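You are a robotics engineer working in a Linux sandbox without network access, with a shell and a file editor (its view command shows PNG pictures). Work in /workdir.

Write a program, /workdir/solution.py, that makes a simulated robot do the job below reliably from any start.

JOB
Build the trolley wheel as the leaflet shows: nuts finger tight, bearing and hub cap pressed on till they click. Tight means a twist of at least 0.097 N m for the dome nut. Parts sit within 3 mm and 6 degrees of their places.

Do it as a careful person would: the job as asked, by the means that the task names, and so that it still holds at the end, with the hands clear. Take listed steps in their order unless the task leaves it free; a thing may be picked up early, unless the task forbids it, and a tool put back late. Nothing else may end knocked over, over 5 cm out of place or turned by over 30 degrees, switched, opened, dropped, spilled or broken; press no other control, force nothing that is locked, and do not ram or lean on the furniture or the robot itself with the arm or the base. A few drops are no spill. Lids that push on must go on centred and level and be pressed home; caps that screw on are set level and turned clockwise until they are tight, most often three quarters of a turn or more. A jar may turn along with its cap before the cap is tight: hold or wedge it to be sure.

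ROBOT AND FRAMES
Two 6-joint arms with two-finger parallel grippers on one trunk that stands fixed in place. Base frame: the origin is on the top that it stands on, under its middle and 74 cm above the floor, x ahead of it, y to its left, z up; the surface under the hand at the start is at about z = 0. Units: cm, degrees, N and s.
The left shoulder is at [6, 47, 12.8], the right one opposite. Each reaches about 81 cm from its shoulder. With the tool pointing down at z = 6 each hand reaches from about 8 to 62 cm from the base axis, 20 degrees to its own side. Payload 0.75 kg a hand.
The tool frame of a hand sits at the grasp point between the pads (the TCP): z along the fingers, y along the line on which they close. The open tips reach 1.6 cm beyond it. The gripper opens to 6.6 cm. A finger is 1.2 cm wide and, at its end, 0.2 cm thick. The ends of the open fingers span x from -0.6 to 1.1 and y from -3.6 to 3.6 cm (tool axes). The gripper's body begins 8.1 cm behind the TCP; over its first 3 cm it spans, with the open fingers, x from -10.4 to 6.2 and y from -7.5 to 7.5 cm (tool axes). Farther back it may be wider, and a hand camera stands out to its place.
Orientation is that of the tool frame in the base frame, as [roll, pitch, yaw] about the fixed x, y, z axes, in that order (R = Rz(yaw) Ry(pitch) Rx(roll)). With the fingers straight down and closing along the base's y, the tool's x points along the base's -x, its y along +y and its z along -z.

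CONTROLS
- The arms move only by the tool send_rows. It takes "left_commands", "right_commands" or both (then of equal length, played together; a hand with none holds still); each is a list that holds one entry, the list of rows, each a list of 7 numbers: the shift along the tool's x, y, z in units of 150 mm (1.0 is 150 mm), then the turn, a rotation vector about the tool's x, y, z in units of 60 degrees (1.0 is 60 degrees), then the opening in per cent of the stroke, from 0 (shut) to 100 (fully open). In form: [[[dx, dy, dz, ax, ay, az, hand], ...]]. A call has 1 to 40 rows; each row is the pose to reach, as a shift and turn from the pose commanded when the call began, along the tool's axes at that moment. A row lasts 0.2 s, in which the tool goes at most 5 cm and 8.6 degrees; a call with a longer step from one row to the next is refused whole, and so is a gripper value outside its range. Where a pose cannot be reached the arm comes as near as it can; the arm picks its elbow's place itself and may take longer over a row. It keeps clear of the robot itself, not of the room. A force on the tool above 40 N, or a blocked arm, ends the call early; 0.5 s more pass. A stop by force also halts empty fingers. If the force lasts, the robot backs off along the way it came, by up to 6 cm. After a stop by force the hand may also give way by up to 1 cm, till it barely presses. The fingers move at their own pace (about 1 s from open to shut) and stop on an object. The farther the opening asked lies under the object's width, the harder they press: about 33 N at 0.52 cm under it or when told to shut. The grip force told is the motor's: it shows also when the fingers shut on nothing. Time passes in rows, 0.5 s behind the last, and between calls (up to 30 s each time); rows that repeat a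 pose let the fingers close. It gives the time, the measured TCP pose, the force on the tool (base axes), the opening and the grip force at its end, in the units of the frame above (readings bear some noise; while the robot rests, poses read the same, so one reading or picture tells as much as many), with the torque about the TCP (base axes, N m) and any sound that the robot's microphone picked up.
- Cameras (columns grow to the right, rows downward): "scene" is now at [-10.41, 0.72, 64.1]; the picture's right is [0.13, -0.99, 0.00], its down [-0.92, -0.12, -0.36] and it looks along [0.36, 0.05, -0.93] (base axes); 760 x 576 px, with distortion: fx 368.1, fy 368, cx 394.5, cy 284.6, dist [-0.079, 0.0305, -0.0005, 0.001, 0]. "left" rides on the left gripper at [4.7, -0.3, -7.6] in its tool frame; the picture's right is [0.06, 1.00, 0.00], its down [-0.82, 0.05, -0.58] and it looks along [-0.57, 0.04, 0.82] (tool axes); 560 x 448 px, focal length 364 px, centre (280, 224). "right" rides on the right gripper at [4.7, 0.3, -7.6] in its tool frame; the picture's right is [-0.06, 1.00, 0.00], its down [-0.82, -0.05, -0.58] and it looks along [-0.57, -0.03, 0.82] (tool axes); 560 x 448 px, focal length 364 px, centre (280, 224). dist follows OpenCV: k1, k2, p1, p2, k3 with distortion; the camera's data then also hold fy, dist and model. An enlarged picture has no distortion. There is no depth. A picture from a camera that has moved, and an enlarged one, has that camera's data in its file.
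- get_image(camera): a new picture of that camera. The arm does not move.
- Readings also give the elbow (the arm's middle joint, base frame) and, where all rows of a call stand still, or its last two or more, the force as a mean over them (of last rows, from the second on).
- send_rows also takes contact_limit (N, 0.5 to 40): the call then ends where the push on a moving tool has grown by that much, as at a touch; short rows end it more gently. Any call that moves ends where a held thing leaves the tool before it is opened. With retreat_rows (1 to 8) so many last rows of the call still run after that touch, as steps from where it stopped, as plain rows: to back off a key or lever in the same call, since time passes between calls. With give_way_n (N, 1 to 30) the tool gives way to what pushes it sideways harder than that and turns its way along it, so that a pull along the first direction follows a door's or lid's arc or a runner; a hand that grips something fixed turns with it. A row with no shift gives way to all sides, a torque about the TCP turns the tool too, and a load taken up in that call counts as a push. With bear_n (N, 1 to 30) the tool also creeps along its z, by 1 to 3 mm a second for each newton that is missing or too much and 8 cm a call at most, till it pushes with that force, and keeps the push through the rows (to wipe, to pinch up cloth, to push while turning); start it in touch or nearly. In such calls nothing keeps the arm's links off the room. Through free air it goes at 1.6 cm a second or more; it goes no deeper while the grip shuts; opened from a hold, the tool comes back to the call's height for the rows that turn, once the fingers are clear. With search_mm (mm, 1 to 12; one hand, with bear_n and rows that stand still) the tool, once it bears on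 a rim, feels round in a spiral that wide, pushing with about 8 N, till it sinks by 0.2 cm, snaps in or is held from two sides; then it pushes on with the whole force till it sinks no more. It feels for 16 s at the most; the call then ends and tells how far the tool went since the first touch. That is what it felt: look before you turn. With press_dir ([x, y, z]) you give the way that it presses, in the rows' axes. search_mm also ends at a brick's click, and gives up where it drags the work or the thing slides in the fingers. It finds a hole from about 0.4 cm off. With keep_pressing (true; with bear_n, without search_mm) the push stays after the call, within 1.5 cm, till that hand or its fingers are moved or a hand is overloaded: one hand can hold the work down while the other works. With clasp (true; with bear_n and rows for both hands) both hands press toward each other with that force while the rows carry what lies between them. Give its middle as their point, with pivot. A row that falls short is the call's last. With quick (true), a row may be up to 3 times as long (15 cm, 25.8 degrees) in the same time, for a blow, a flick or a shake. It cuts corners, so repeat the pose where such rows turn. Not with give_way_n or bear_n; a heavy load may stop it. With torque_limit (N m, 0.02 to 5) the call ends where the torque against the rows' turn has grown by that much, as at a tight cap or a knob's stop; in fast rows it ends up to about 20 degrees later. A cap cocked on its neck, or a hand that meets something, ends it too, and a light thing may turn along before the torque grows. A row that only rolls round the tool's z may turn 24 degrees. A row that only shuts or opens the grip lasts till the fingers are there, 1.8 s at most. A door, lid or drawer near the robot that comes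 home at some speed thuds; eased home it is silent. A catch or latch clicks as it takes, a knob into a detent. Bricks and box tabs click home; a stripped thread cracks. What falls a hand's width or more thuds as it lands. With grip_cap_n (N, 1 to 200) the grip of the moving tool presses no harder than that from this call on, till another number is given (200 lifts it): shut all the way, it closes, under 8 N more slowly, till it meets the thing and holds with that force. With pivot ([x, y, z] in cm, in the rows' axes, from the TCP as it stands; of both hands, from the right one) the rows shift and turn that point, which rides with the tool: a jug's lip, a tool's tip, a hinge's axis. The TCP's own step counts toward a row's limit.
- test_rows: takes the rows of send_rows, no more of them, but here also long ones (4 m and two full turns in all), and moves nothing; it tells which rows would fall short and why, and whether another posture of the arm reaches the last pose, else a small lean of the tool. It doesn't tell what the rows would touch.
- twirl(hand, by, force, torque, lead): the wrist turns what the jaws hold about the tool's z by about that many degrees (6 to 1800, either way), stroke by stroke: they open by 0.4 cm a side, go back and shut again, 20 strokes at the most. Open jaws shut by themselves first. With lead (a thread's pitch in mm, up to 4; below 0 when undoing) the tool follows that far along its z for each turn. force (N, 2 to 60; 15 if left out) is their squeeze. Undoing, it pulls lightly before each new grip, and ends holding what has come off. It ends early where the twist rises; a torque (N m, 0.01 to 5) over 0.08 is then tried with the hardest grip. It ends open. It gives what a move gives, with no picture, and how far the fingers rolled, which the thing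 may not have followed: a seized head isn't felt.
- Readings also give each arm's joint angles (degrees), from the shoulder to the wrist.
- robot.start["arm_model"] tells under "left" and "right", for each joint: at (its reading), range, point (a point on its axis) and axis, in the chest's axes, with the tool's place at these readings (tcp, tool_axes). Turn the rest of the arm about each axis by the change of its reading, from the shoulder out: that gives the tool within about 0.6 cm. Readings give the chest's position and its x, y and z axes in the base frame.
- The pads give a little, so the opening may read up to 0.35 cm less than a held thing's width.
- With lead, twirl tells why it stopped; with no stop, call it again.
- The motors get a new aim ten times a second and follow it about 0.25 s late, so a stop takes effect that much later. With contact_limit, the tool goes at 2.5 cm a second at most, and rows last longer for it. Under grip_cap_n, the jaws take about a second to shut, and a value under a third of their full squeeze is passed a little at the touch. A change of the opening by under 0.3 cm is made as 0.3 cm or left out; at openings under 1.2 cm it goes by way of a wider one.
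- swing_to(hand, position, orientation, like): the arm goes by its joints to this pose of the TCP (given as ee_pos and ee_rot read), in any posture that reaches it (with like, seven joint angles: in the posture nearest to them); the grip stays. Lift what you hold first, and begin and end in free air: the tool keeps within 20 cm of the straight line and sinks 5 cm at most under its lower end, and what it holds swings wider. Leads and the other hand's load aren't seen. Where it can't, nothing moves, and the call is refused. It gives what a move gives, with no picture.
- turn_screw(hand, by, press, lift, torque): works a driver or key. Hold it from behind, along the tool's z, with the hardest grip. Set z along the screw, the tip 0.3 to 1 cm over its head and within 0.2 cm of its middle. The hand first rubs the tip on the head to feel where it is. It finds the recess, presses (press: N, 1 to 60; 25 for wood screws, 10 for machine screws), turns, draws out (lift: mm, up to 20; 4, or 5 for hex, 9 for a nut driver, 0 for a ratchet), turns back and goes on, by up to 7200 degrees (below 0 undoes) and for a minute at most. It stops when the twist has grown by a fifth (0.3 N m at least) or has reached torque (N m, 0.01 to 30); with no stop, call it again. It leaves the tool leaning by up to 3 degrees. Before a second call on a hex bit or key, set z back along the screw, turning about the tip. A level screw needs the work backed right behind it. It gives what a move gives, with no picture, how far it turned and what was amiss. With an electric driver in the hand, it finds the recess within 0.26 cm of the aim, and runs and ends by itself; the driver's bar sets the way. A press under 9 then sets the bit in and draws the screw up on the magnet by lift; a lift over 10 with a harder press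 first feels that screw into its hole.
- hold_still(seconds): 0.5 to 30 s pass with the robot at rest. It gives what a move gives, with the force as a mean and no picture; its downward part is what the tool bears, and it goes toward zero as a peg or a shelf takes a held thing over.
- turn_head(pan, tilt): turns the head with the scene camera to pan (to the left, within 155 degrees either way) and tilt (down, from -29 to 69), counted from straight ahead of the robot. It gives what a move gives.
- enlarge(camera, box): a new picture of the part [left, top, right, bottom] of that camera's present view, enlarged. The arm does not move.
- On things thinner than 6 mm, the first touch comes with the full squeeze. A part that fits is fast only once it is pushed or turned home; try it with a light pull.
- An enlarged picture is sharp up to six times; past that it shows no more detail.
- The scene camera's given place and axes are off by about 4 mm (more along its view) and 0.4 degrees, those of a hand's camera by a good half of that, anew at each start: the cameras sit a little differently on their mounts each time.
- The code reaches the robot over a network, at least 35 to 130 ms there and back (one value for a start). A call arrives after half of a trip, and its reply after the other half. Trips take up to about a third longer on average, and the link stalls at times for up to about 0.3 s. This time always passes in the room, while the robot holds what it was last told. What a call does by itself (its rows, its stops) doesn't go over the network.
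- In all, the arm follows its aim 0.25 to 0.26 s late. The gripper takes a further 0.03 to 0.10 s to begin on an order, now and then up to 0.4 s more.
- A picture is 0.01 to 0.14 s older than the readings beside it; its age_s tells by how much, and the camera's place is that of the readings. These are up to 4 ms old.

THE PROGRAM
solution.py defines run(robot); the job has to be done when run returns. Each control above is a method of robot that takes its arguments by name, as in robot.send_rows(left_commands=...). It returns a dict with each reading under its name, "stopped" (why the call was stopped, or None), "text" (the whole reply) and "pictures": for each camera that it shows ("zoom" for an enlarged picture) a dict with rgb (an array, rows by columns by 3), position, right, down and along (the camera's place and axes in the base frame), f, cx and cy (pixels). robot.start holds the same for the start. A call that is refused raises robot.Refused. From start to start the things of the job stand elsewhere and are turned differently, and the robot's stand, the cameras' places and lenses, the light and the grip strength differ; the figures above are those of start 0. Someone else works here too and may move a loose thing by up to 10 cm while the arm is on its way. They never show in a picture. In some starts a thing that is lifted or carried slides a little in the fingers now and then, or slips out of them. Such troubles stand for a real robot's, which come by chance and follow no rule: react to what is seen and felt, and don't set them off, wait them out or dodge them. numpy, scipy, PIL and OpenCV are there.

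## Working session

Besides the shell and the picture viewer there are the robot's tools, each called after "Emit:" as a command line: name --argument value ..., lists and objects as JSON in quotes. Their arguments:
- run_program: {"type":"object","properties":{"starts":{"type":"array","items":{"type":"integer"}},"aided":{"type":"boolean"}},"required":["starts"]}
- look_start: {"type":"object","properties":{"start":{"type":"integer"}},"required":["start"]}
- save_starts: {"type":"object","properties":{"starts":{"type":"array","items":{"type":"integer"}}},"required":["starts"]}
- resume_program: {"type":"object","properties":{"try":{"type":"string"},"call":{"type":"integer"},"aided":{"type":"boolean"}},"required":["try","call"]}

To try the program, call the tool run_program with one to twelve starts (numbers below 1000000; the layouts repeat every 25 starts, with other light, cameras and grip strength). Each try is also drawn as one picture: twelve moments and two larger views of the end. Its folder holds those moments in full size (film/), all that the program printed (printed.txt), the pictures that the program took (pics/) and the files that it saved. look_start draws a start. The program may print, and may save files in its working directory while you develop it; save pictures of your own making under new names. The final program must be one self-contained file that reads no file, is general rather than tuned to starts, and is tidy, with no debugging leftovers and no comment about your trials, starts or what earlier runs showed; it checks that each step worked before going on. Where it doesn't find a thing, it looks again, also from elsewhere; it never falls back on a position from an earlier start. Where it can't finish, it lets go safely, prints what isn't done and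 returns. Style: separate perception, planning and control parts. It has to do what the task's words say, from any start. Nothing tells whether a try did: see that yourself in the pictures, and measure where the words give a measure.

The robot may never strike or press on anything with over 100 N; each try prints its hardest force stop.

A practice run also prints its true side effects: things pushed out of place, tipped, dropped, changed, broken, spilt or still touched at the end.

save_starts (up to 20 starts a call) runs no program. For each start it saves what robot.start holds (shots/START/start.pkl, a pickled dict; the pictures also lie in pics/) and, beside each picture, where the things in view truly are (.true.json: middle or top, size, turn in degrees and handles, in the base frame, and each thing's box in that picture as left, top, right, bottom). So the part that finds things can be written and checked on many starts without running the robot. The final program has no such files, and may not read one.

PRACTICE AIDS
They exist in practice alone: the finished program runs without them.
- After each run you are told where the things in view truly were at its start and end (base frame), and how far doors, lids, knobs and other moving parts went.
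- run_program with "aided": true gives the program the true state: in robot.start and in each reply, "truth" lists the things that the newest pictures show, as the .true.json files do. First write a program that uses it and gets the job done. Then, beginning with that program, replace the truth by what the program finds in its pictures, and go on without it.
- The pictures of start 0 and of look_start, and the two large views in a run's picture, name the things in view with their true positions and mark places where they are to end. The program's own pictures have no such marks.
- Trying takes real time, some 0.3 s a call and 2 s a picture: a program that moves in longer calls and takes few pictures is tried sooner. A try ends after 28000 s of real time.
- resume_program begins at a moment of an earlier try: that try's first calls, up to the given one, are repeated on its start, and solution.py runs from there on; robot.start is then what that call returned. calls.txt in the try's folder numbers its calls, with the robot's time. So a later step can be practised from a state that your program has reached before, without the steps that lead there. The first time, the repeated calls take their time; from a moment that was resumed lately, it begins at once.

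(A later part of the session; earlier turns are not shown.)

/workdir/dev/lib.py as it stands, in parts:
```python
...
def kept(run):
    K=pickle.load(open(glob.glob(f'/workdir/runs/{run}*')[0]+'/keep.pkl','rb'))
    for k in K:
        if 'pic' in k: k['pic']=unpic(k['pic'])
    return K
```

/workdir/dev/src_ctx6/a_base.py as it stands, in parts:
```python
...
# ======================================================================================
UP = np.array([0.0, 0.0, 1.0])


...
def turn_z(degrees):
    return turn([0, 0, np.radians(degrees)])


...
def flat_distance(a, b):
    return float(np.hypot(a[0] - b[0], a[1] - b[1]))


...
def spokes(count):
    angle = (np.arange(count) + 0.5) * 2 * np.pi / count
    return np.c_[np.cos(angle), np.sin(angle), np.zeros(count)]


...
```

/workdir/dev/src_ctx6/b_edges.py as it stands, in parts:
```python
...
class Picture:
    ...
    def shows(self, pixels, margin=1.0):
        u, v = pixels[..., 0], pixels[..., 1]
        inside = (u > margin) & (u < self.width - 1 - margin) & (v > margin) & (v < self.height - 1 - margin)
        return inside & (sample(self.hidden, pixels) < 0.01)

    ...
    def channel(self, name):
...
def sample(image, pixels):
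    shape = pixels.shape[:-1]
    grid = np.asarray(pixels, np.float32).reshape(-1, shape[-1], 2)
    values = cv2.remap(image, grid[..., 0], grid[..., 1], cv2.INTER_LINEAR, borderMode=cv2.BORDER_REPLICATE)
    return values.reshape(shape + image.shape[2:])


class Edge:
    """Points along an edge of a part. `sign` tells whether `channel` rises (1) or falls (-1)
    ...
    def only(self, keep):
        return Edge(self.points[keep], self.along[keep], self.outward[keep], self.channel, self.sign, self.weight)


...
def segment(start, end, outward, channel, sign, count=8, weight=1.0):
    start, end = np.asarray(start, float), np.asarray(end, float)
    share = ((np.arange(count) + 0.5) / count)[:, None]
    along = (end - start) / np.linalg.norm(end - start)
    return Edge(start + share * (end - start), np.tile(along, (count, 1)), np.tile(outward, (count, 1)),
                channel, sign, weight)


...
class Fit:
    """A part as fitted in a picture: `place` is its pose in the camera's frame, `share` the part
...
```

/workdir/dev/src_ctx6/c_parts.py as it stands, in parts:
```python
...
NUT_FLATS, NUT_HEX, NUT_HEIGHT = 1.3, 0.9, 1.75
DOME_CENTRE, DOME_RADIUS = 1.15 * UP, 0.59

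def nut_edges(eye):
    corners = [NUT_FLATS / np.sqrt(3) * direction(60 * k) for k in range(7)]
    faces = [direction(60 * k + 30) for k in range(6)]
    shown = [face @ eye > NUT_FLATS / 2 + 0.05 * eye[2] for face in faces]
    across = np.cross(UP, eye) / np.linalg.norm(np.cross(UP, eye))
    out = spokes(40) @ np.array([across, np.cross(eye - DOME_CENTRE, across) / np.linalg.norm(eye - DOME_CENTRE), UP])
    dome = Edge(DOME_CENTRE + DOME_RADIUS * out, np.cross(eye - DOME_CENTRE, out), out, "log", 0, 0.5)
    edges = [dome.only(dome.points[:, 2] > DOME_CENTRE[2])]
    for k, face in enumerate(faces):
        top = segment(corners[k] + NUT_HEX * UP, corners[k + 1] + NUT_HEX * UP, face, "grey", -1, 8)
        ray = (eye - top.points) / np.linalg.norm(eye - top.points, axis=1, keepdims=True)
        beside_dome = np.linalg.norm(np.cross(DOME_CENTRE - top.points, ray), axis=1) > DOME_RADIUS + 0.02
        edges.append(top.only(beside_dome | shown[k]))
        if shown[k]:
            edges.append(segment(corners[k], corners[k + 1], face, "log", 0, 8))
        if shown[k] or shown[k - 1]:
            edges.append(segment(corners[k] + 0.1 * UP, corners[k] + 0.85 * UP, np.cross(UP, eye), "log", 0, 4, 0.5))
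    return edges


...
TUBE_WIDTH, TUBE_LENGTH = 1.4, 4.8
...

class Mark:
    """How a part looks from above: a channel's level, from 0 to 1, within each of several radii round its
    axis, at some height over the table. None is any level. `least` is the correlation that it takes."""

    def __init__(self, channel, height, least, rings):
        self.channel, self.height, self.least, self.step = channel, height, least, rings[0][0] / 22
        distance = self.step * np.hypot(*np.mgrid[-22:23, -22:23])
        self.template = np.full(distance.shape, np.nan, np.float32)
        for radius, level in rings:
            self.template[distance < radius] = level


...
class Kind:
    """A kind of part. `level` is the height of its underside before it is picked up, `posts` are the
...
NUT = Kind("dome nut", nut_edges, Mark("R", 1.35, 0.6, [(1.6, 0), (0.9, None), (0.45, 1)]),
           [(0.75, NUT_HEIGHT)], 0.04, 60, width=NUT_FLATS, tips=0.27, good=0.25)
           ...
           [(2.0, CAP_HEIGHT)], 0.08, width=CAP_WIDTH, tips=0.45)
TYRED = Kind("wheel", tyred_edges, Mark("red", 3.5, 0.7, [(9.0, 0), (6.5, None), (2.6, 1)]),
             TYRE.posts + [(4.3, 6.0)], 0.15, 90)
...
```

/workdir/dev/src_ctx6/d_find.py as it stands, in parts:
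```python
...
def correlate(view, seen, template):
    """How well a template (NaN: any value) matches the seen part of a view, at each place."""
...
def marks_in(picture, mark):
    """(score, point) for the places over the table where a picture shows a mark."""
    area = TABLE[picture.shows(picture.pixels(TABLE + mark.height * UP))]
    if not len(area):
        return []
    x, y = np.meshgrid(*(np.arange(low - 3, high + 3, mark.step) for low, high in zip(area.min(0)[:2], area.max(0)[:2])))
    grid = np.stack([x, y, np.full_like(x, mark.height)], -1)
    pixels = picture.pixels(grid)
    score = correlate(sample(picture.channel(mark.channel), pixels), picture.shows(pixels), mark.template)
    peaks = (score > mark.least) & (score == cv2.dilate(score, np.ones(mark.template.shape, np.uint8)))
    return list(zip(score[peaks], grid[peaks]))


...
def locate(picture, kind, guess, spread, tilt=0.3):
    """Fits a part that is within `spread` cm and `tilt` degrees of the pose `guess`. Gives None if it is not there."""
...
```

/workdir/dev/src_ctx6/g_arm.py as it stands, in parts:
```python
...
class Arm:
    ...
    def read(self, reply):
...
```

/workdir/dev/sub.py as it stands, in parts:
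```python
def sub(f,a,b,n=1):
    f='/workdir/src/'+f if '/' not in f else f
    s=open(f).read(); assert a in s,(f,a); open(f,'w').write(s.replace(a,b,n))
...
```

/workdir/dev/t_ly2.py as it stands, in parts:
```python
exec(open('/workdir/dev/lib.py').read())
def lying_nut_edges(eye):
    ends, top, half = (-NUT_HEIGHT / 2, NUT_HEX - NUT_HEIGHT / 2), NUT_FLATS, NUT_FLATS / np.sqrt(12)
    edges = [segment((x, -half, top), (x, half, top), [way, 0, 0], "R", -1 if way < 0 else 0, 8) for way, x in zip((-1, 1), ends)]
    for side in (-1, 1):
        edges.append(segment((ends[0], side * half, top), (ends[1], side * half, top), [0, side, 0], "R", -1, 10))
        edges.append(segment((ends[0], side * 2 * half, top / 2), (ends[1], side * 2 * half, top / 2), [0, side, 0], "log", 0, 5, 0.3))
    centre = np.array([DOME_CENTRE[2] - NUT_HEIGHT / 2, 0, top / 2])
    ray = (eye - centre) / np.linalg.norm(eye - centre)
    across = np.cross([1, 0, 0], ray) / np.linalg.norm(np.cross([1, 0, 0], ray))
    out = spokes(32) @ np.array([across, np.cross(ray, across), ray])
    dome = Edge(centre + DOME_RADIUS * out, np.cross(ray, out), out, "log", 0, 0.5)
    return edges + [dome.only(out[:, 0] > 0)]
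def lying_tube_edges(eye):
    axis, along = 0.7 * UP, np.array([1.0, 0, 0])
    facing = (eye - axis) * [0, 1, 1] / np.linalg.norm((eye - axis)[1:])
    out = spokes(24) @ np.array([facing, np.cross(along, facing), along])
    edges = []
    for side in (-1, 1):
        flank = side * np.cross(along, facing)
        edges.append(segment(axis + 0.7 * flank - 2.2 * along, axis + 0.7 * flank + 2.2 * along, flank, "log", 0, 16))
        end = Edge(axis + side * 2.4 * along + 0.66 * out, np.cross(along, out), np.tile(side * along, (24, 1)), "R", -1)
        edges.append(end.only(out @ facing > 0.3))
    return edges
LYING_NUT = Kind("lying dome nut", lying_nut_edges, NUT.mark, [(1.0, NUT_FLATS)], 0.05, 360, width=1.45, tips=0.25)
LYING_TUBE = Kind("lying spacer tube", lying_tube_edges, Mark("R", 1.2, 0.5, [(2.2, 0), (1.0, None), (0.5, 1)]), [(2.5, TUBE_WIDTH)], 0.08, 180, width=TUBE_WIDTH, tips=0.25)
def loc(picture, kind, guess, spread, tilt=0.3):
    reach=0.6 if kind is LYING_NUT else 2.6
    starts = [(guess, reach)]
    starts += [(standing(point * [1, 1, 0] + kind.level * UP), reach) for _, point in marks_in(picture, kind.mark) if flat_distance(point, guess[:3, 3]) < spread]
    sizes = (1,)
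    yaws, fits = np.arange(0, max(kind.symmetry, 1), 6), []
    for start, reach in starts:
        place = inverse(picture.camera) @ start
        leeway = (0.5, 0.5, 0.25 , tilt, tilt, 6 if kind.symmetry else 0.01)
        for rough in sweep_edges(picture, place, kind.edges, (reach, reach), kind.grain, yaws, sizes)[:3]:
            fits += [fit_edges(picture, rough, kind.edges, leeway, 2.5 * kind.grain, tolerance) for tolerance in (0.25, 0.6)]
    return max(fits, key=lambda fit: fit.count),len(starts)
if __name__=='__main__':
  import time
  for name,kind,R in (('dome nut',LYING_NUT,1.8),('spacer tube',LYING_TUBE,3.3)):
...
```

View /tmp/m.png

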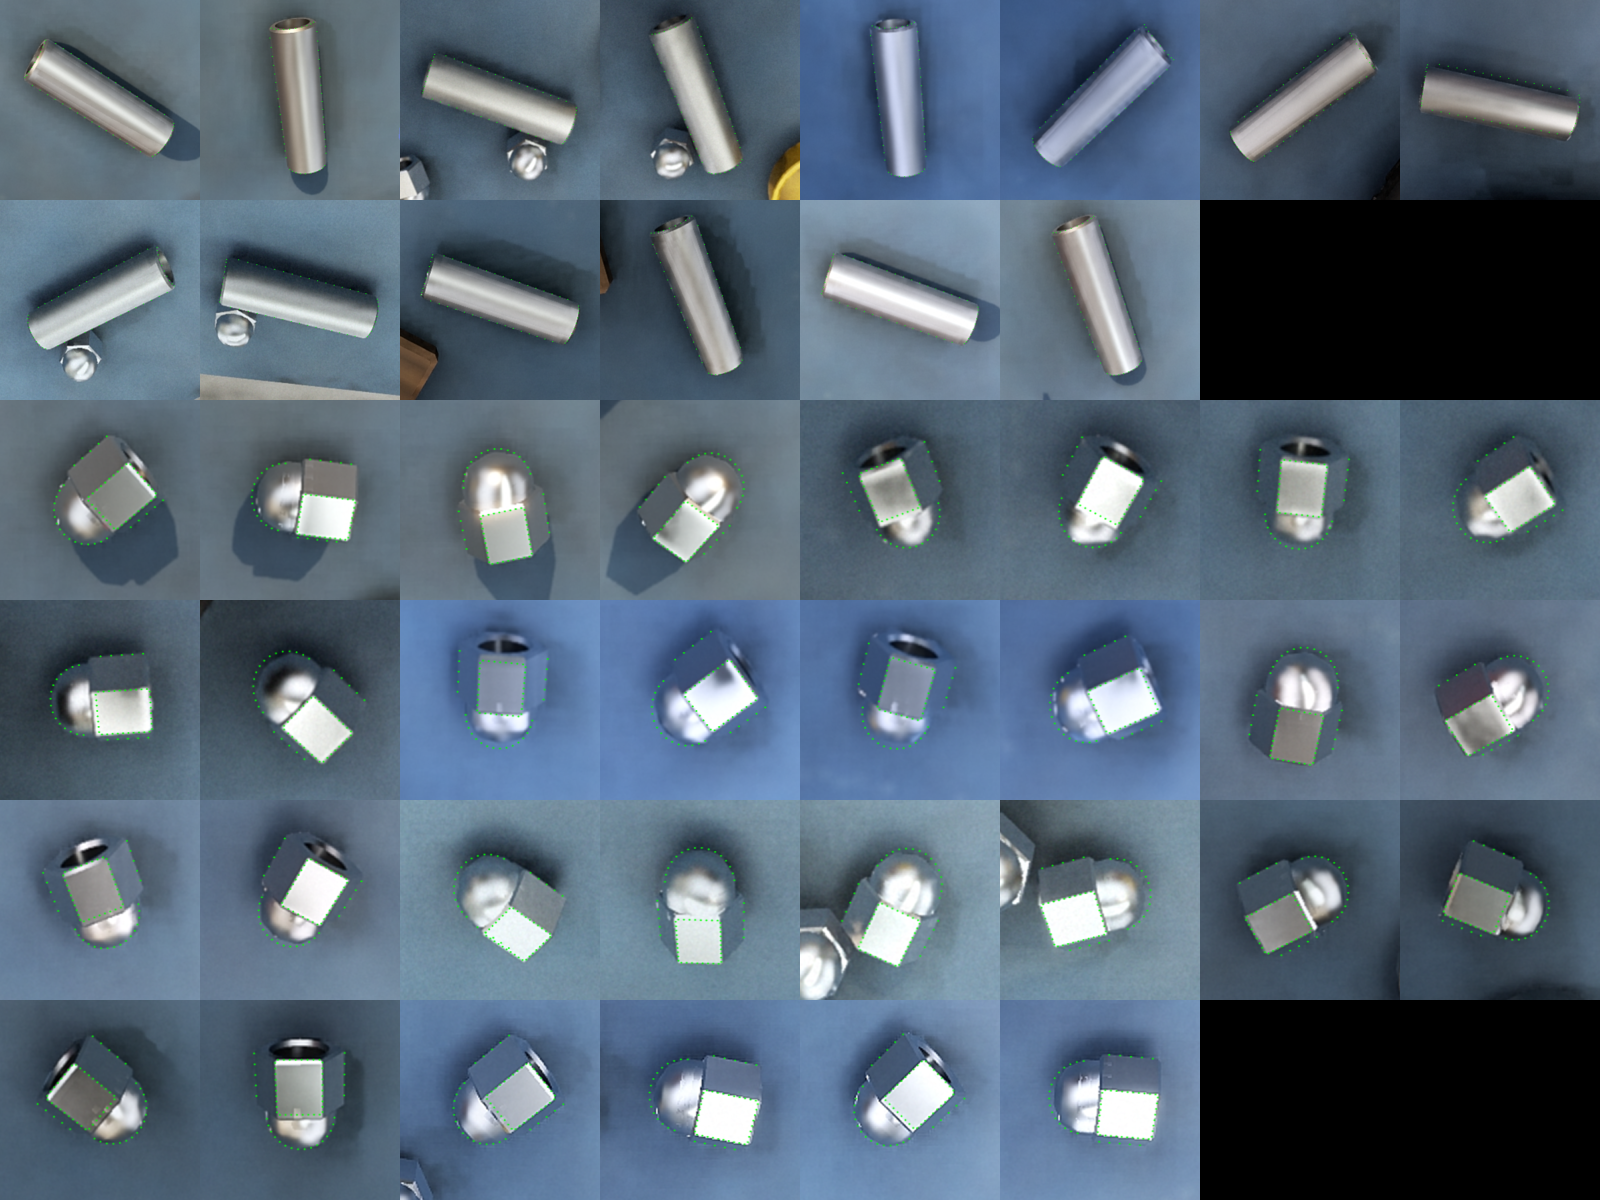

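```bash
cd /workdir; cat > dev/t_ly3.py <<'E'
__name__='x'
exec(open('/workdir/dev/t_ly2.py').read())
R={'dome nut':[], 'spacer tube':[]}
for run in sorted(glob.glob('/workdir/runs/'+sys.argv[1])):
    try: K=kept(run.split('/')[-1])
    except Exception as e: continue
    for i,k in enumerate(K):
        if k.get('tag') in R:
            kind=LYING_NUT if 'nut' in k['tag'] else LYING_TUBE
            g=k['guess'].copy(); g[2,3]=0
            fit,n=loc(k['pic'],kind,g,k['spread'])
            R[k['tag']].append((round(fit.share,2),fit.count,run[-8:],i))
for n,v in R.items(): print(n,len(v),np.percentile([x[0] for x in v],[10,50,90,99]),sorted(v)[-6:])
E
python3 dev/t_ly3.py '031*' & python3 dev/t_ly3.py '028*'; wait
```

```text
dome nut 128 [0.18 0.35 0.43 0.49] [(0.47, 29, '_start36', 32), (0.48, 30, '_start29', 36), (0.48, 30, '_start29', 44), (0.48, 30, '_start31', 53), (0.5, 31, '_start36', 40), (0.58, 36, '_start26', 62)]
spacer tube 22 [0.52 0.6  0.69 0.81] [(0.65, 34, '_start29', 63), (0.67, 35, '_start28', 81), (0.69, 36, '_start26', 70), (0.69, 36, '_start33', 62), (0.75, 39, '_start36', 67), (0.83, 43, '_start32', 62)]
dome nut 119 [0.29 0.34 0.4  0.48] [(0.44, 27, 'start111', 42), (0.45, 28, 'start101', 58), (0.47, 29, 'start101', 37), (0.47, 29, 'start110', 67), (0.48, 30, 'start100', 47), (0.48, 30, 'start104', 39)]
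spacer tube 26 [0.52 0.61 0.72 0.81] [(0.65, 34, 'start109', 73), (0.69, 36, 'start108', 72), (0.71, 37, 'start102', 75), (0.73, 38, 'start111', 70), (0.79, 41, 'start100', 76), (0.81, 42, 'start107', 86)]
```

```bash
cd /workdir; cat > dev/t_ly4.py <<'E'
__name__='x'
exec(open('/workdir/dev/t_ly2.py').read())
for s in (125,126,127,128,129,130,132,134):
    K=kept(f'032_start{s}'); groups=[]
    for k in K:
        if k.get('tag')=='whole': groups.append((k,[]))
        if k.get('tag')=='tile': groups[-1][1].append(k['pic'])
    T={}
    for w,_ in groups:
        for t in w['truth']: T[(t['name'],tuple(np.round(t['centre'][:2])))]=t
    def near(p):
        t=min(T.values(),key=lambda t:flat_distance(t['centre'],p)); d=flat_distance(t['centre'],p)
        return (t['name'].split()[-1]+('L' if t.get('tilt',0)>45 else '')) if d<3.3 else '?(%d,%d)'%tuple(p[:2])
    for w,tiles in groups[:2]:
        for kind in (LYING_TUBE,NUT):
            ms=sorted([m for p in tiles for m in marks_in(p,kind.mark)],key=lambda m:-m[0]); out=[]
            for sc,p in ms:
                if all(flat_distance(p,q)>1.2 for _,q in out): out.append((sc,p))
            print(s,kind.name[:9],' '.join('%s:%.2f'%(near(p),sc) for sc,p in out[:11]))
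E
python3 dev/t_ly4.py
```

```text
125 lying spa tubeL:0.59 nut:0.57 ?(1,-1):0.56 ?(16,-15):0.54 nut:0.53 ?(4,-1):0.53
125 dome nut nut:0.66 ?(-3,3):0.66 nut:0.64 tubeL:0.60
125 lying spa 
125 dome nut 
126 lying spa nutL:0.87 nutL:0.82 nutL:0.78 tubeL:0.63 ?(0,-4):0.53 ?(0,5):0.51
126 dome nut nutL:0.90 nutL:0.86 nutL:0.86 tubeL:0.62
126 lying spa nutL:0.90 nutL:0.90 nutL:0.84 tubeL:0.64 ?(44,-28):0.56
126 dome nut nutL:0.93 nutL:0.93 nutL:0.88 nut:0.81 nut:0.67 ?(44,-28):0.66 tubeL:0.63
127 lying spa nutL:0.83 nut:0.80 nutL:0.77 nut:0.77 tubeL:0.54 tubeL:0.54 ?(-3,2):0.51
127 dome nut nutL:0.87 nut:0.86 nut:0.82 nutL:0.81 ?(-3,2):0.72 tubeL:0.62 tubeL:0.62
127 lying spa nut:0.76 nutL:0.73 nut:0.72
127 dome nut nut:0.83 nutL:0.81 nut:0.81 nutL:0.74
128 lying spa ?(13,-12):0.90 nutL:0.84 ?(7,-15):0.83 ?(-9,-31):0.65 ?(-10,40):0.59 tubeL:0.54 ?(-9,-50):0.53 ?(32,-11):0.53 ?(45,4):0.52 ?(-11,-50):0.52 tubeL:0.50
128 dome nut nut:0.90 tubeL:0.88 nutL:0.85 nutL:0.83 ?(-9,-31):0.72 ?(-10,40):0.66 ?(32,-11):0.64 tubeL:0.62 ?(-9,-50):0.60
128 lying spa nutL:0.77 nut:0.73 cap:0.64
128 dome nut nutL:0.86 nut:0.83 cap:0.71 nut:0.64
129 lying spa nutL:0.69 nutL:0.59 ?(0,-4):0.56 ?(0,4):0.51
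129 dome nut nutL:0.79 nutL:0.71 nut:0.71
129 lying spa nutL:0.77 nutL:0.57
129 dome nut nutL:0.82 nutL:0.75
130 lying spa nutL:0.82 nutL:0.81 nut:0.79 nut:0.76 ?(-1,4):0.62 ?(1,-4):0.61 tubeL:0.53 tubeL:0.52
130 dome nut nutL:0.87 nut:0.86 nut:0.84 nutL:0.83 ?(-1,4):0.67 ?(1,-4):0.65 tubeL:0.64 ?(-3,-2):0.62 tubeL:0.61
130 lying spa tubeL:0.75 nutL:0.67
130 dome nut nutL:0.88 tubeL:0.77
132 lying spa nutL:0.74 nutL:0.68 ?(2,-4):0.59 ?(-1,-54):0.52 ?(-3,2):0.50
132 dome nut nut:0.79 nutL:0.77 nutL:0.76 ?(-3,2):0.72 nutL:0.69 ?(-1,-54):0.62 ?(1,-4):0.61
132 lying spa ?(23,-12):0.59 nut:0.55
132 dome nut nut:0.77 ?(23,-12):0.69 ?(21,-14):0.64
134 lying spa tubeL:0.67 ?(0,-4):0.61 ?(0,4):0.59 ?(17,-25):0.59 nut:0.56 nut:0.55 ?(-3,3):0.55 tubeL:0.51
134 dome nut ?(17,-26):0.83 tubeL:0.74 nut:0.71 ?(0,-4):0.68 ?(-3,3):0.67 nut:0.66 ?(18,-20):0.66 ?(0,4):0.66 tubeL:0.61 ?(-3,-3):0.60
134 lying spa nut:0.63 ?(15,-24):0.55 ?(12,-19):0.52 tubeL:0.51
134 dome nut ?(15,-24):0.82 nut:0.76 tubeL:0.60
```

```bash
cd /workdir; cat > /tmp/e.py <<'E'
exec(open('/workdir/dev/sub.py').read())
sub('c_parts.py','''class Mark:
    """How a part looks from above: a channel's level, from 0 to 1, within each of several radii round its
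    axis, at some height over the table. None is any level. `least` is the correlation that it takes."""

    def __init__(self, channel, height, least, rings):
        self.channel, self.height, self.least, self.step = channel, height, least, rings[0][0] / 22
        distance = self.step * np.hypot(*np.mgrid[-22:23, -22:23])
        self.template = np.full(distance.shape, np.nan, np.float32)
        for radius, level in rings:
            self.template[distance < radius] = level
''','''def lying_nut_edges(eye):
    """A nut on one of its flats, with the dome towards x."""
    foot, neck, half = -NUT_HEIGHT / 2, NUT_HEX - NUT_HEIGHT / 2, NUT_FLATS / np.sqrt(12)
    edges = [segment((x, -half, NUT_FLATS), (x, half, NUT_FLATS), -AHEAD, "R", sign) for x, sign in ((foot, -1), (neck, 0))]
    for side in (-1, 1):
        for y, z, looks in ((half, NUT_FLATS, ("R", -1, 10)), (2 * half, NUT_FLATS / 2, ("log", 0, 5, 0.3))):
            edges.append(segment((foot, side * y, z), (neck, side * y, z), [0, side, 0], *looks))
    return edges + [dome_outline(eye, np.array([foot + DOME_CENTRE[2], 0, NUT_FLATS / 2]), AHEAD)]


def lying_tube_edges(eye):
    """The tube with its axis along x."""
    middle = 0.7 * UP
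    across = unit(np.cross(AHEAD, eye - middle))
    out = spokes(24)[:12] @ np.array([across, np.cross(across, AHEAD), AHEAD])
    edges = []
    for side in (-1, 1):
        flank = middle + 0.7 * side * across
        edges.append(segment(flank - 2.2 * AHEAD, flank + 2.2 * AHEAD, side * across, "log", 0, 16))
        edges.append(Edge(middle + side * TUBE_LENGTH / 2 * AHEAD + 0.66 * out, np.cross(AHEAD, out),
                          np.tile(side * AHEAD, (len(out), 1)), "R", -1))
    return edges


class Mark:
    """How a part looks from above: a channel's level, from 0 to 1, within each of several radii round its
    axis, at some height over the table. None is any level. `least` is the correlation that it takes.
    The axis of a lying part has a `length`."""

    def __init__(self, channel, height, least, rings, length=0.0):
        self.channel, self.height, self.least, self.step = channel, height, least, (rings[0][0] + length / 2) / 22
        self.templates = []
        for yaw in range(0, 180 if length else 1, 12):
            along, across = np.tensordot(turn_z(yaw)[:2, :2], self.step * np.mgrid[-22:23, -22:23], 1)
            distance = np.hypot(np.maximum(np.abs(along) - length / 2, 0), across)
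            self.templates.append(np.full(distance.shape, np.nan, np.float32))
            for radius, level in rings:
                self.templates[-1][distance < radius] = level
''')
sub('c_parts.py','''    across = np.cross(UP, eye) / np.linalg.norm(np.cross(UP, eye))
    out = spokes(40) @ np.array([across, np.cross(eye - DOME_CENTRE, across) / np.linalg.norm(eye - DOME_CENTRE), UP])
    dome = Edge(DOME_CENTRE + DOME_RADIUS * out, np.cross(eye - DOME_CENTRE, out), out, "log", 0, 0.5)
    edges = [dome.only(dome.points[:, 2] > DOME_CENTRE[2])]
''','''    edges = [dome_outline(eye, DOME_CENTRE, UP)]
''')
sub('c_parts.py','''def nut_edges(eye):''','''def dome_outline(eye, centre, axis):
    ray = unit(eye - centre)
    across = unit(np.cross(axis, ray))
    out = spokes(40)[:20] @ np.array([across, np.cross(ray, across), ray])
    return Edge(centre + DOME_RADIUS * out, np.cross(ray, out), out, "log", 0, 0.5)


def nut_edges(eye):''')
sub('c_parts.py','''TYRED = Kind(''','''LYING_NUT = Kind("lying dome nut", lying_nut_edges, NUT.mark,
                 [(1.0, NUT_FLATS)], 0.05, 360, width=1.45, tips=0.25, good=0.55)
LYING_TUBE = Kind("lying spacer tube", lying_tube_edges, Mark("R", 1.1, 0.65, [(1.4, 0), (0.9, None), (0.5, 1)], 3.8),
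                  [(2.5, TUBE_WIDTH)], 0.08, 180, width=TUBE_WIDTH, tips=0.25, good=0.55)
TYRED = Kind(''')
sub('a_base.py','''UP = np.array([0.0, 0.0, 1.0])
''','''AHEAD, _, UP = np.eye(3)


def unit(vector):
    return vector / np.linalg.norm(vector)
''')
sub('d_find.py','''    score = correlate(sample(picture.channel(mark.channel), pixels), picture.shows(pixels), mark.template)
    peaks = (score > mark.least) & (score == cv2.dilate(score, np.ones(mark.template.shape, np.uint8)))
''','''    view, seen = sample(picture.channel(mark.channel), pixels), picture.shows(pixels)
    score = np.max([correlate(view, seen, template) for template in mark.templates], 0)
    peaks = (score > mark.least) & (score == cv2.dilate(score, np.ones(mark.templates[0].shape, np.uint8)))
''')
E
python3 /tmp/e.py
python3 - <<'E'
s=open('/workdir/dev/t_ly2.py').read()
a=s.index('def lying_nut_edges'); b=s.index("if __name__")
s=s[:a]+'''def loc(p,kind,g,spread):
    good=kind.good; kind.good=-1
    f=locate(p,kind,g,spread); kind.good=good
    return f or Fit(p,np.eye(4),0,0),0
'''+s[b:]
open('/workdir/dev/t_ly2.py','w').write(s)
E
python3 dev/t_ly2.py | awk '{print $1,$2,$4,$5,$6,$7,$8,$9,$10,$11,$12,$13}' | paste - - | column -t | cut -c1-200; sed -i 's/for kind in (LYING_TUBE,NUT)/for kind in (LYING_TUBE,)/' dev/t_ly4.py; python3 dev/t_ly4.py
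```

```text
125 lying spa nut:0.89 ?(-7,56):0.86 ?(0,4):0.80 ?(37,13):0.79 ?(44,-17):0.78 ?(0,0):0.77 tubeL:0.76 ?(11,11):0.74 ?(0,-4):0.74 ?(10,-4):0.74 ?(16,-15):0.73
125 lying spa ?(45,-11):0.80 ?(45,-20):0.76 ?(8,-10):0.72 ?(11,-12):0.71 half:0.71 ?(42,-11):0.70 ?(15,-16):0.69 capL:0.68 block:0.68 ?(19,-14):0.68 tubeL:0.67
126 lying spa tubeL:0.88 ?(0,-4):0.85 ?(-1,4):0.81 ?(-12,-13):0.79 ?(-12,-15):0.77 ?(5,54):0.73 block:0.72 ?(25,2):0.71 ?(23,9):0.69 ?(22,5):0.68 ?(-11,-22):0.67
126 lying spa tubeL:0.93 half:0.86 ?(34,30):0.79 ?(34,-20):0.71 ?(11,-6):0.66 ?(25,2):0.66 ?(26,-2):0.65
127 lying spa tubeL:0.94 ?(0,4):0.85 ?(0,-4):0.83 ?(20,4):0.80 ?(7,-47):0.78 block:0.74 ?(-5,37):0.74 ?(20,-8):0.74 ?(25,5):0.73 ?(15,5):0.71 ?(-3,41):0.69
127 lying spa tubeL:0.93 ?(-3,14):0.76 ?(17,-8):0.75 ?(16,-4):0.75 ?(15,2):0.73 ?(14,-1):0.72 ?(10,1):0.65
128 lying spa ?(30,-11):0.91 ?(-8,-54):0.90 ?(-12,48):0.84 ?(-6,41):0.79 ?(-12,-36):0.77 block:0.75 ?(-3,-54):0.75 ?(-10,-17):0.74 ?(-10,41):0.74 ?(-6,-37):0.72 ?(7,3):0.72
128 lying spa ?(39,-8):0.85 block:0.77
129 lying spa tubeL:0.86 ?(0,-49):0.77 ?(-11,-7):0.76 ?(0,-4):0.74 ?(26,10):0.73 ?(0,4):0.72 ?(1,38):0.72 ?(27,3):0.70 ?(13,2):0.69 block:0.68 ?(18,-1):0.67
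129 lying spa ?(13,3):0.82 ?(45,-27):0.81 ?(10,2):0.74 ?(11,-1):0.74 ?(14,-1):0.74 cap:0.69 ?(12,-3):0.69 ?(39,-11):0.68 ?(25,9):0.68 ?(27,6):0.67
130 lying spa tubeL:0.92 ?(-8,-56):0.87 ?(46,-3):0.83 ?(1,-4):0.77 ?(-2,-56):0.76 cap:0.76 ?(0,4):0.76 ?(20,-10):0.75 block:0.74 ?(42,-24):0.74 ?(-5,33):0.74
130 lying spa ?(45,-9):0.78 ?(44,-29):0.74 ?(46,-10):0.73 ?(39,-5):0.66
132 lying spa ?(1,4):0.88 ?(20,5):0.84 ?(0,-4):0.77 ?(8,-46):0.75 block:0.74 nutL:0.73 block:0.71 ?(13,4):0.70 ?(21,8):0.70 ?(9,-47):0.70 ?(32,20):0.69
132 lying spa block:0.75 ?(21,-13):0.74 ?(43,-16):0.69 ?(10,0):0.67 ?(11,0):0.67 ?(35,-2):0.66 ?(16,-10):0.65
134 lying spa tubeL:0.81 ?(1,-4):0.79 ?(15,-47):0.79 ?(11,-47):0.78 ?(0,-51):0.77 ?(4,-55):0.77 ?(17,-11):0.76 ?(43,43):0.76 ?(0,4):0.74 ?(12,-5):0.71 ?(-1,-4):0.71
134 lying spa tubeL:0.73 ?(12,-19):0.73 ?(15,-1):0.68 cap:0.68 ?(8,-12):0.65bash: column: command not found
```

```bash
cd /workdir; grep -n "LYING\|def unit\|templates" src/*.py | cut -c1-140; python3 dev/t_ly2.py | cut -c1-80 | paste - -
```

```text
src/a_base.py:18:def unit(vector):
src/c_parts.py:160:        self.templates = []
src/c_parts.py:164:            self.templates.append(np.full(distance.shape, np.nan, np.float32))
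src/c_parts.py:166:                self.templates[-1][distance < radius] = level
src/c_parts.py:201:LYING_NUT = Kind("lying dome nut", lying_nut_edges, NUT.mark,
src/c_parts.py:203:LYING_TUBE = Kind("lying spacer tube", lying_tube_edges, Mark("R", 1.1, 0.65, [(1.4, 0), (0.9, None), (0.5, 1)], 3.8),
src/d_find.py:34:    score = np.max([correlate(view, seen, template) for template in mark.templates], 0)
src/d_find.py:35:    peaks = (score > mark.least) & (score == cv2.dilate(score, np.ones(mark.templates[0].shape, np.uint8)))
125 dome nut 0.80 53 [-0.96  0.15  0.22] 42 0 0.8s 0.34	125 dome nut 0.68 45 [-0.77  0.21  0.35] 42 0 0.9s 0.35
125 dome nut 0.76 50 [-1.02  0.16  0.18] -72 0 0.8s 0.32	125 dome nut 0.68 45 [-0.96  0.19  0.11] -72 0 0.8s 0.33
126 dome nut 0.68 45 [ 0.02 -0.1   0.33] -39 0 0.8s 0.43	126 dome nut 0.59 39 [-0.1  -0.22  0.47] -38 0 0.8s 0.31
126 dome nut 0.76 50 [ 0.15 -0.22  0.26] -66 0 0.8s 0.4	126 dome nut 0.65 43 [ 0.02 -0.33  0.4 ] -66 0 0.8s 0.35
126 dome nut 0.74 49 [-0.06 -0.14  0.32] -142 0 0.8s 0.34	126 dome nut 0.82 54 [-0.2  -0.31  0.37] -142 0 0.8s 0.4
127 dome nut 0.59 39 [ 0.84 -0.17  0.28] 81 0 0.8s 0.29	127 dome nut 0.70 46 [ 0.98 -0.04  0.36] 80 0 0.8s 0.3
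127 dome nut 0.55 36 [ 0.93 -0.1   0.31] 67 0 0.8s 0.29	127 dome nut 0.68 45 [ 1.03 -0.08  0.35] 66 0 0.8s 0.3
128 dome nut 0.77 51 [-0.44  0.04  0.16] -113 0 0.8s 0.27	128 dome nut 0.64 42 [-0.38  0.05  0.17] -113 0 0.8s 0.27
128 dome nut 0.73 48 [-0.51  0.07  0.27] 97 0 0.8s 0.33	128 dome nut 0.70 46 [-0.4   0.12  0.3 ] 97 0 0.8s 0.36
129 dome nut 0.73 48 [ 0.02 -0.36  0.52] -157 0 0.8s 0.42	129 dome nut 0.68 45 [ 0.05 -0.65  0.45] -157 0 0.8s 0.43
129 dome nut 0.80 53 [ 0.15 -0.18  0.42] 103 0 0.8s 0.33	129 dome nut 0.70 46 [ 0.12 -0.32  0.35] 102 0 0.8s 0.37
130 dome nut 0.74 49 [ 0.11  0.42 -0.05] -179 0 0.8s 0.42	130 dome nut 0.70 46 [0.13 0.33 0.23] 179 0 0.8s 0.36
130 dome nut 0.77 51 [0.11 0.25 0.25] 118 0 0.8s 0.32	130 dome nut 0.79 52 [0.18 0.26 0.22] 118 0 0.8s 0.37
132 dome nut 0.80 53 [ 0.4  -0.18  0.22] 33 0 0.8s 0.37	132 dome nut 0.67 44 [ 0.57 -0.12  0.34] 33 0 0.8s 0.35
132 dome nut 0.83 55 [ 0.36 -0.2   0.43] 53 0 0.8s 0.46	132 dome nut 0.64 42 [ 0.49 -0.02  0.37] 53 0 0.8s 0.3
125 spacer tube 0.75 42 [-0.78  0.99 -1.09] 108 0 0.5s None	125 spacer tube 0.79 44 [-0.79  0.42  0.16] 108 0 0.5s None
126 spacer tube 0.71 40 [ 0.12 -0.29 -0.13] 15 0 0.5s None	126 spacer tube 0.77 43 [ 0.09 -0.3  -0.07] 15 0 0.5s None
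127 spacer tube 0.73 41 [ 0.85 -0.44  0.32] 49 0 0.5s None	127 spacer tube 0.61 34 [ 1.   -0.27 -0.05] 49 0 0.5s None
128 spacer tube 0.64 36 [-0.39 -0.16  0.16] 0 0 0.5s None	128 spacer tube 0.71 40 [-0.27  0.42 -1.47] 1 0 0.5s None
129 spacer tube 0.80 45 [ 0.29 -0.32  0.28] 81 0 0.5s None	129 spacer tube 0.82 46 [ 0.28 -0.54  0.1 ] 81 0 0.5s None
130 spacer tube 0.80 45 [0.36 0.42 0.08] 86 0 0.5s None	130 spacer tube 0.73 41 [0.34 0.25 0.44] 86 0 0.5s None
134 spacer tube 0.86 48 [-0.12 -0.17  0.06] 115 0 0.5s None	134 spacer tube 0.71 40 [-0.08  0.22 -2.16] 116 0 0.5s None
```

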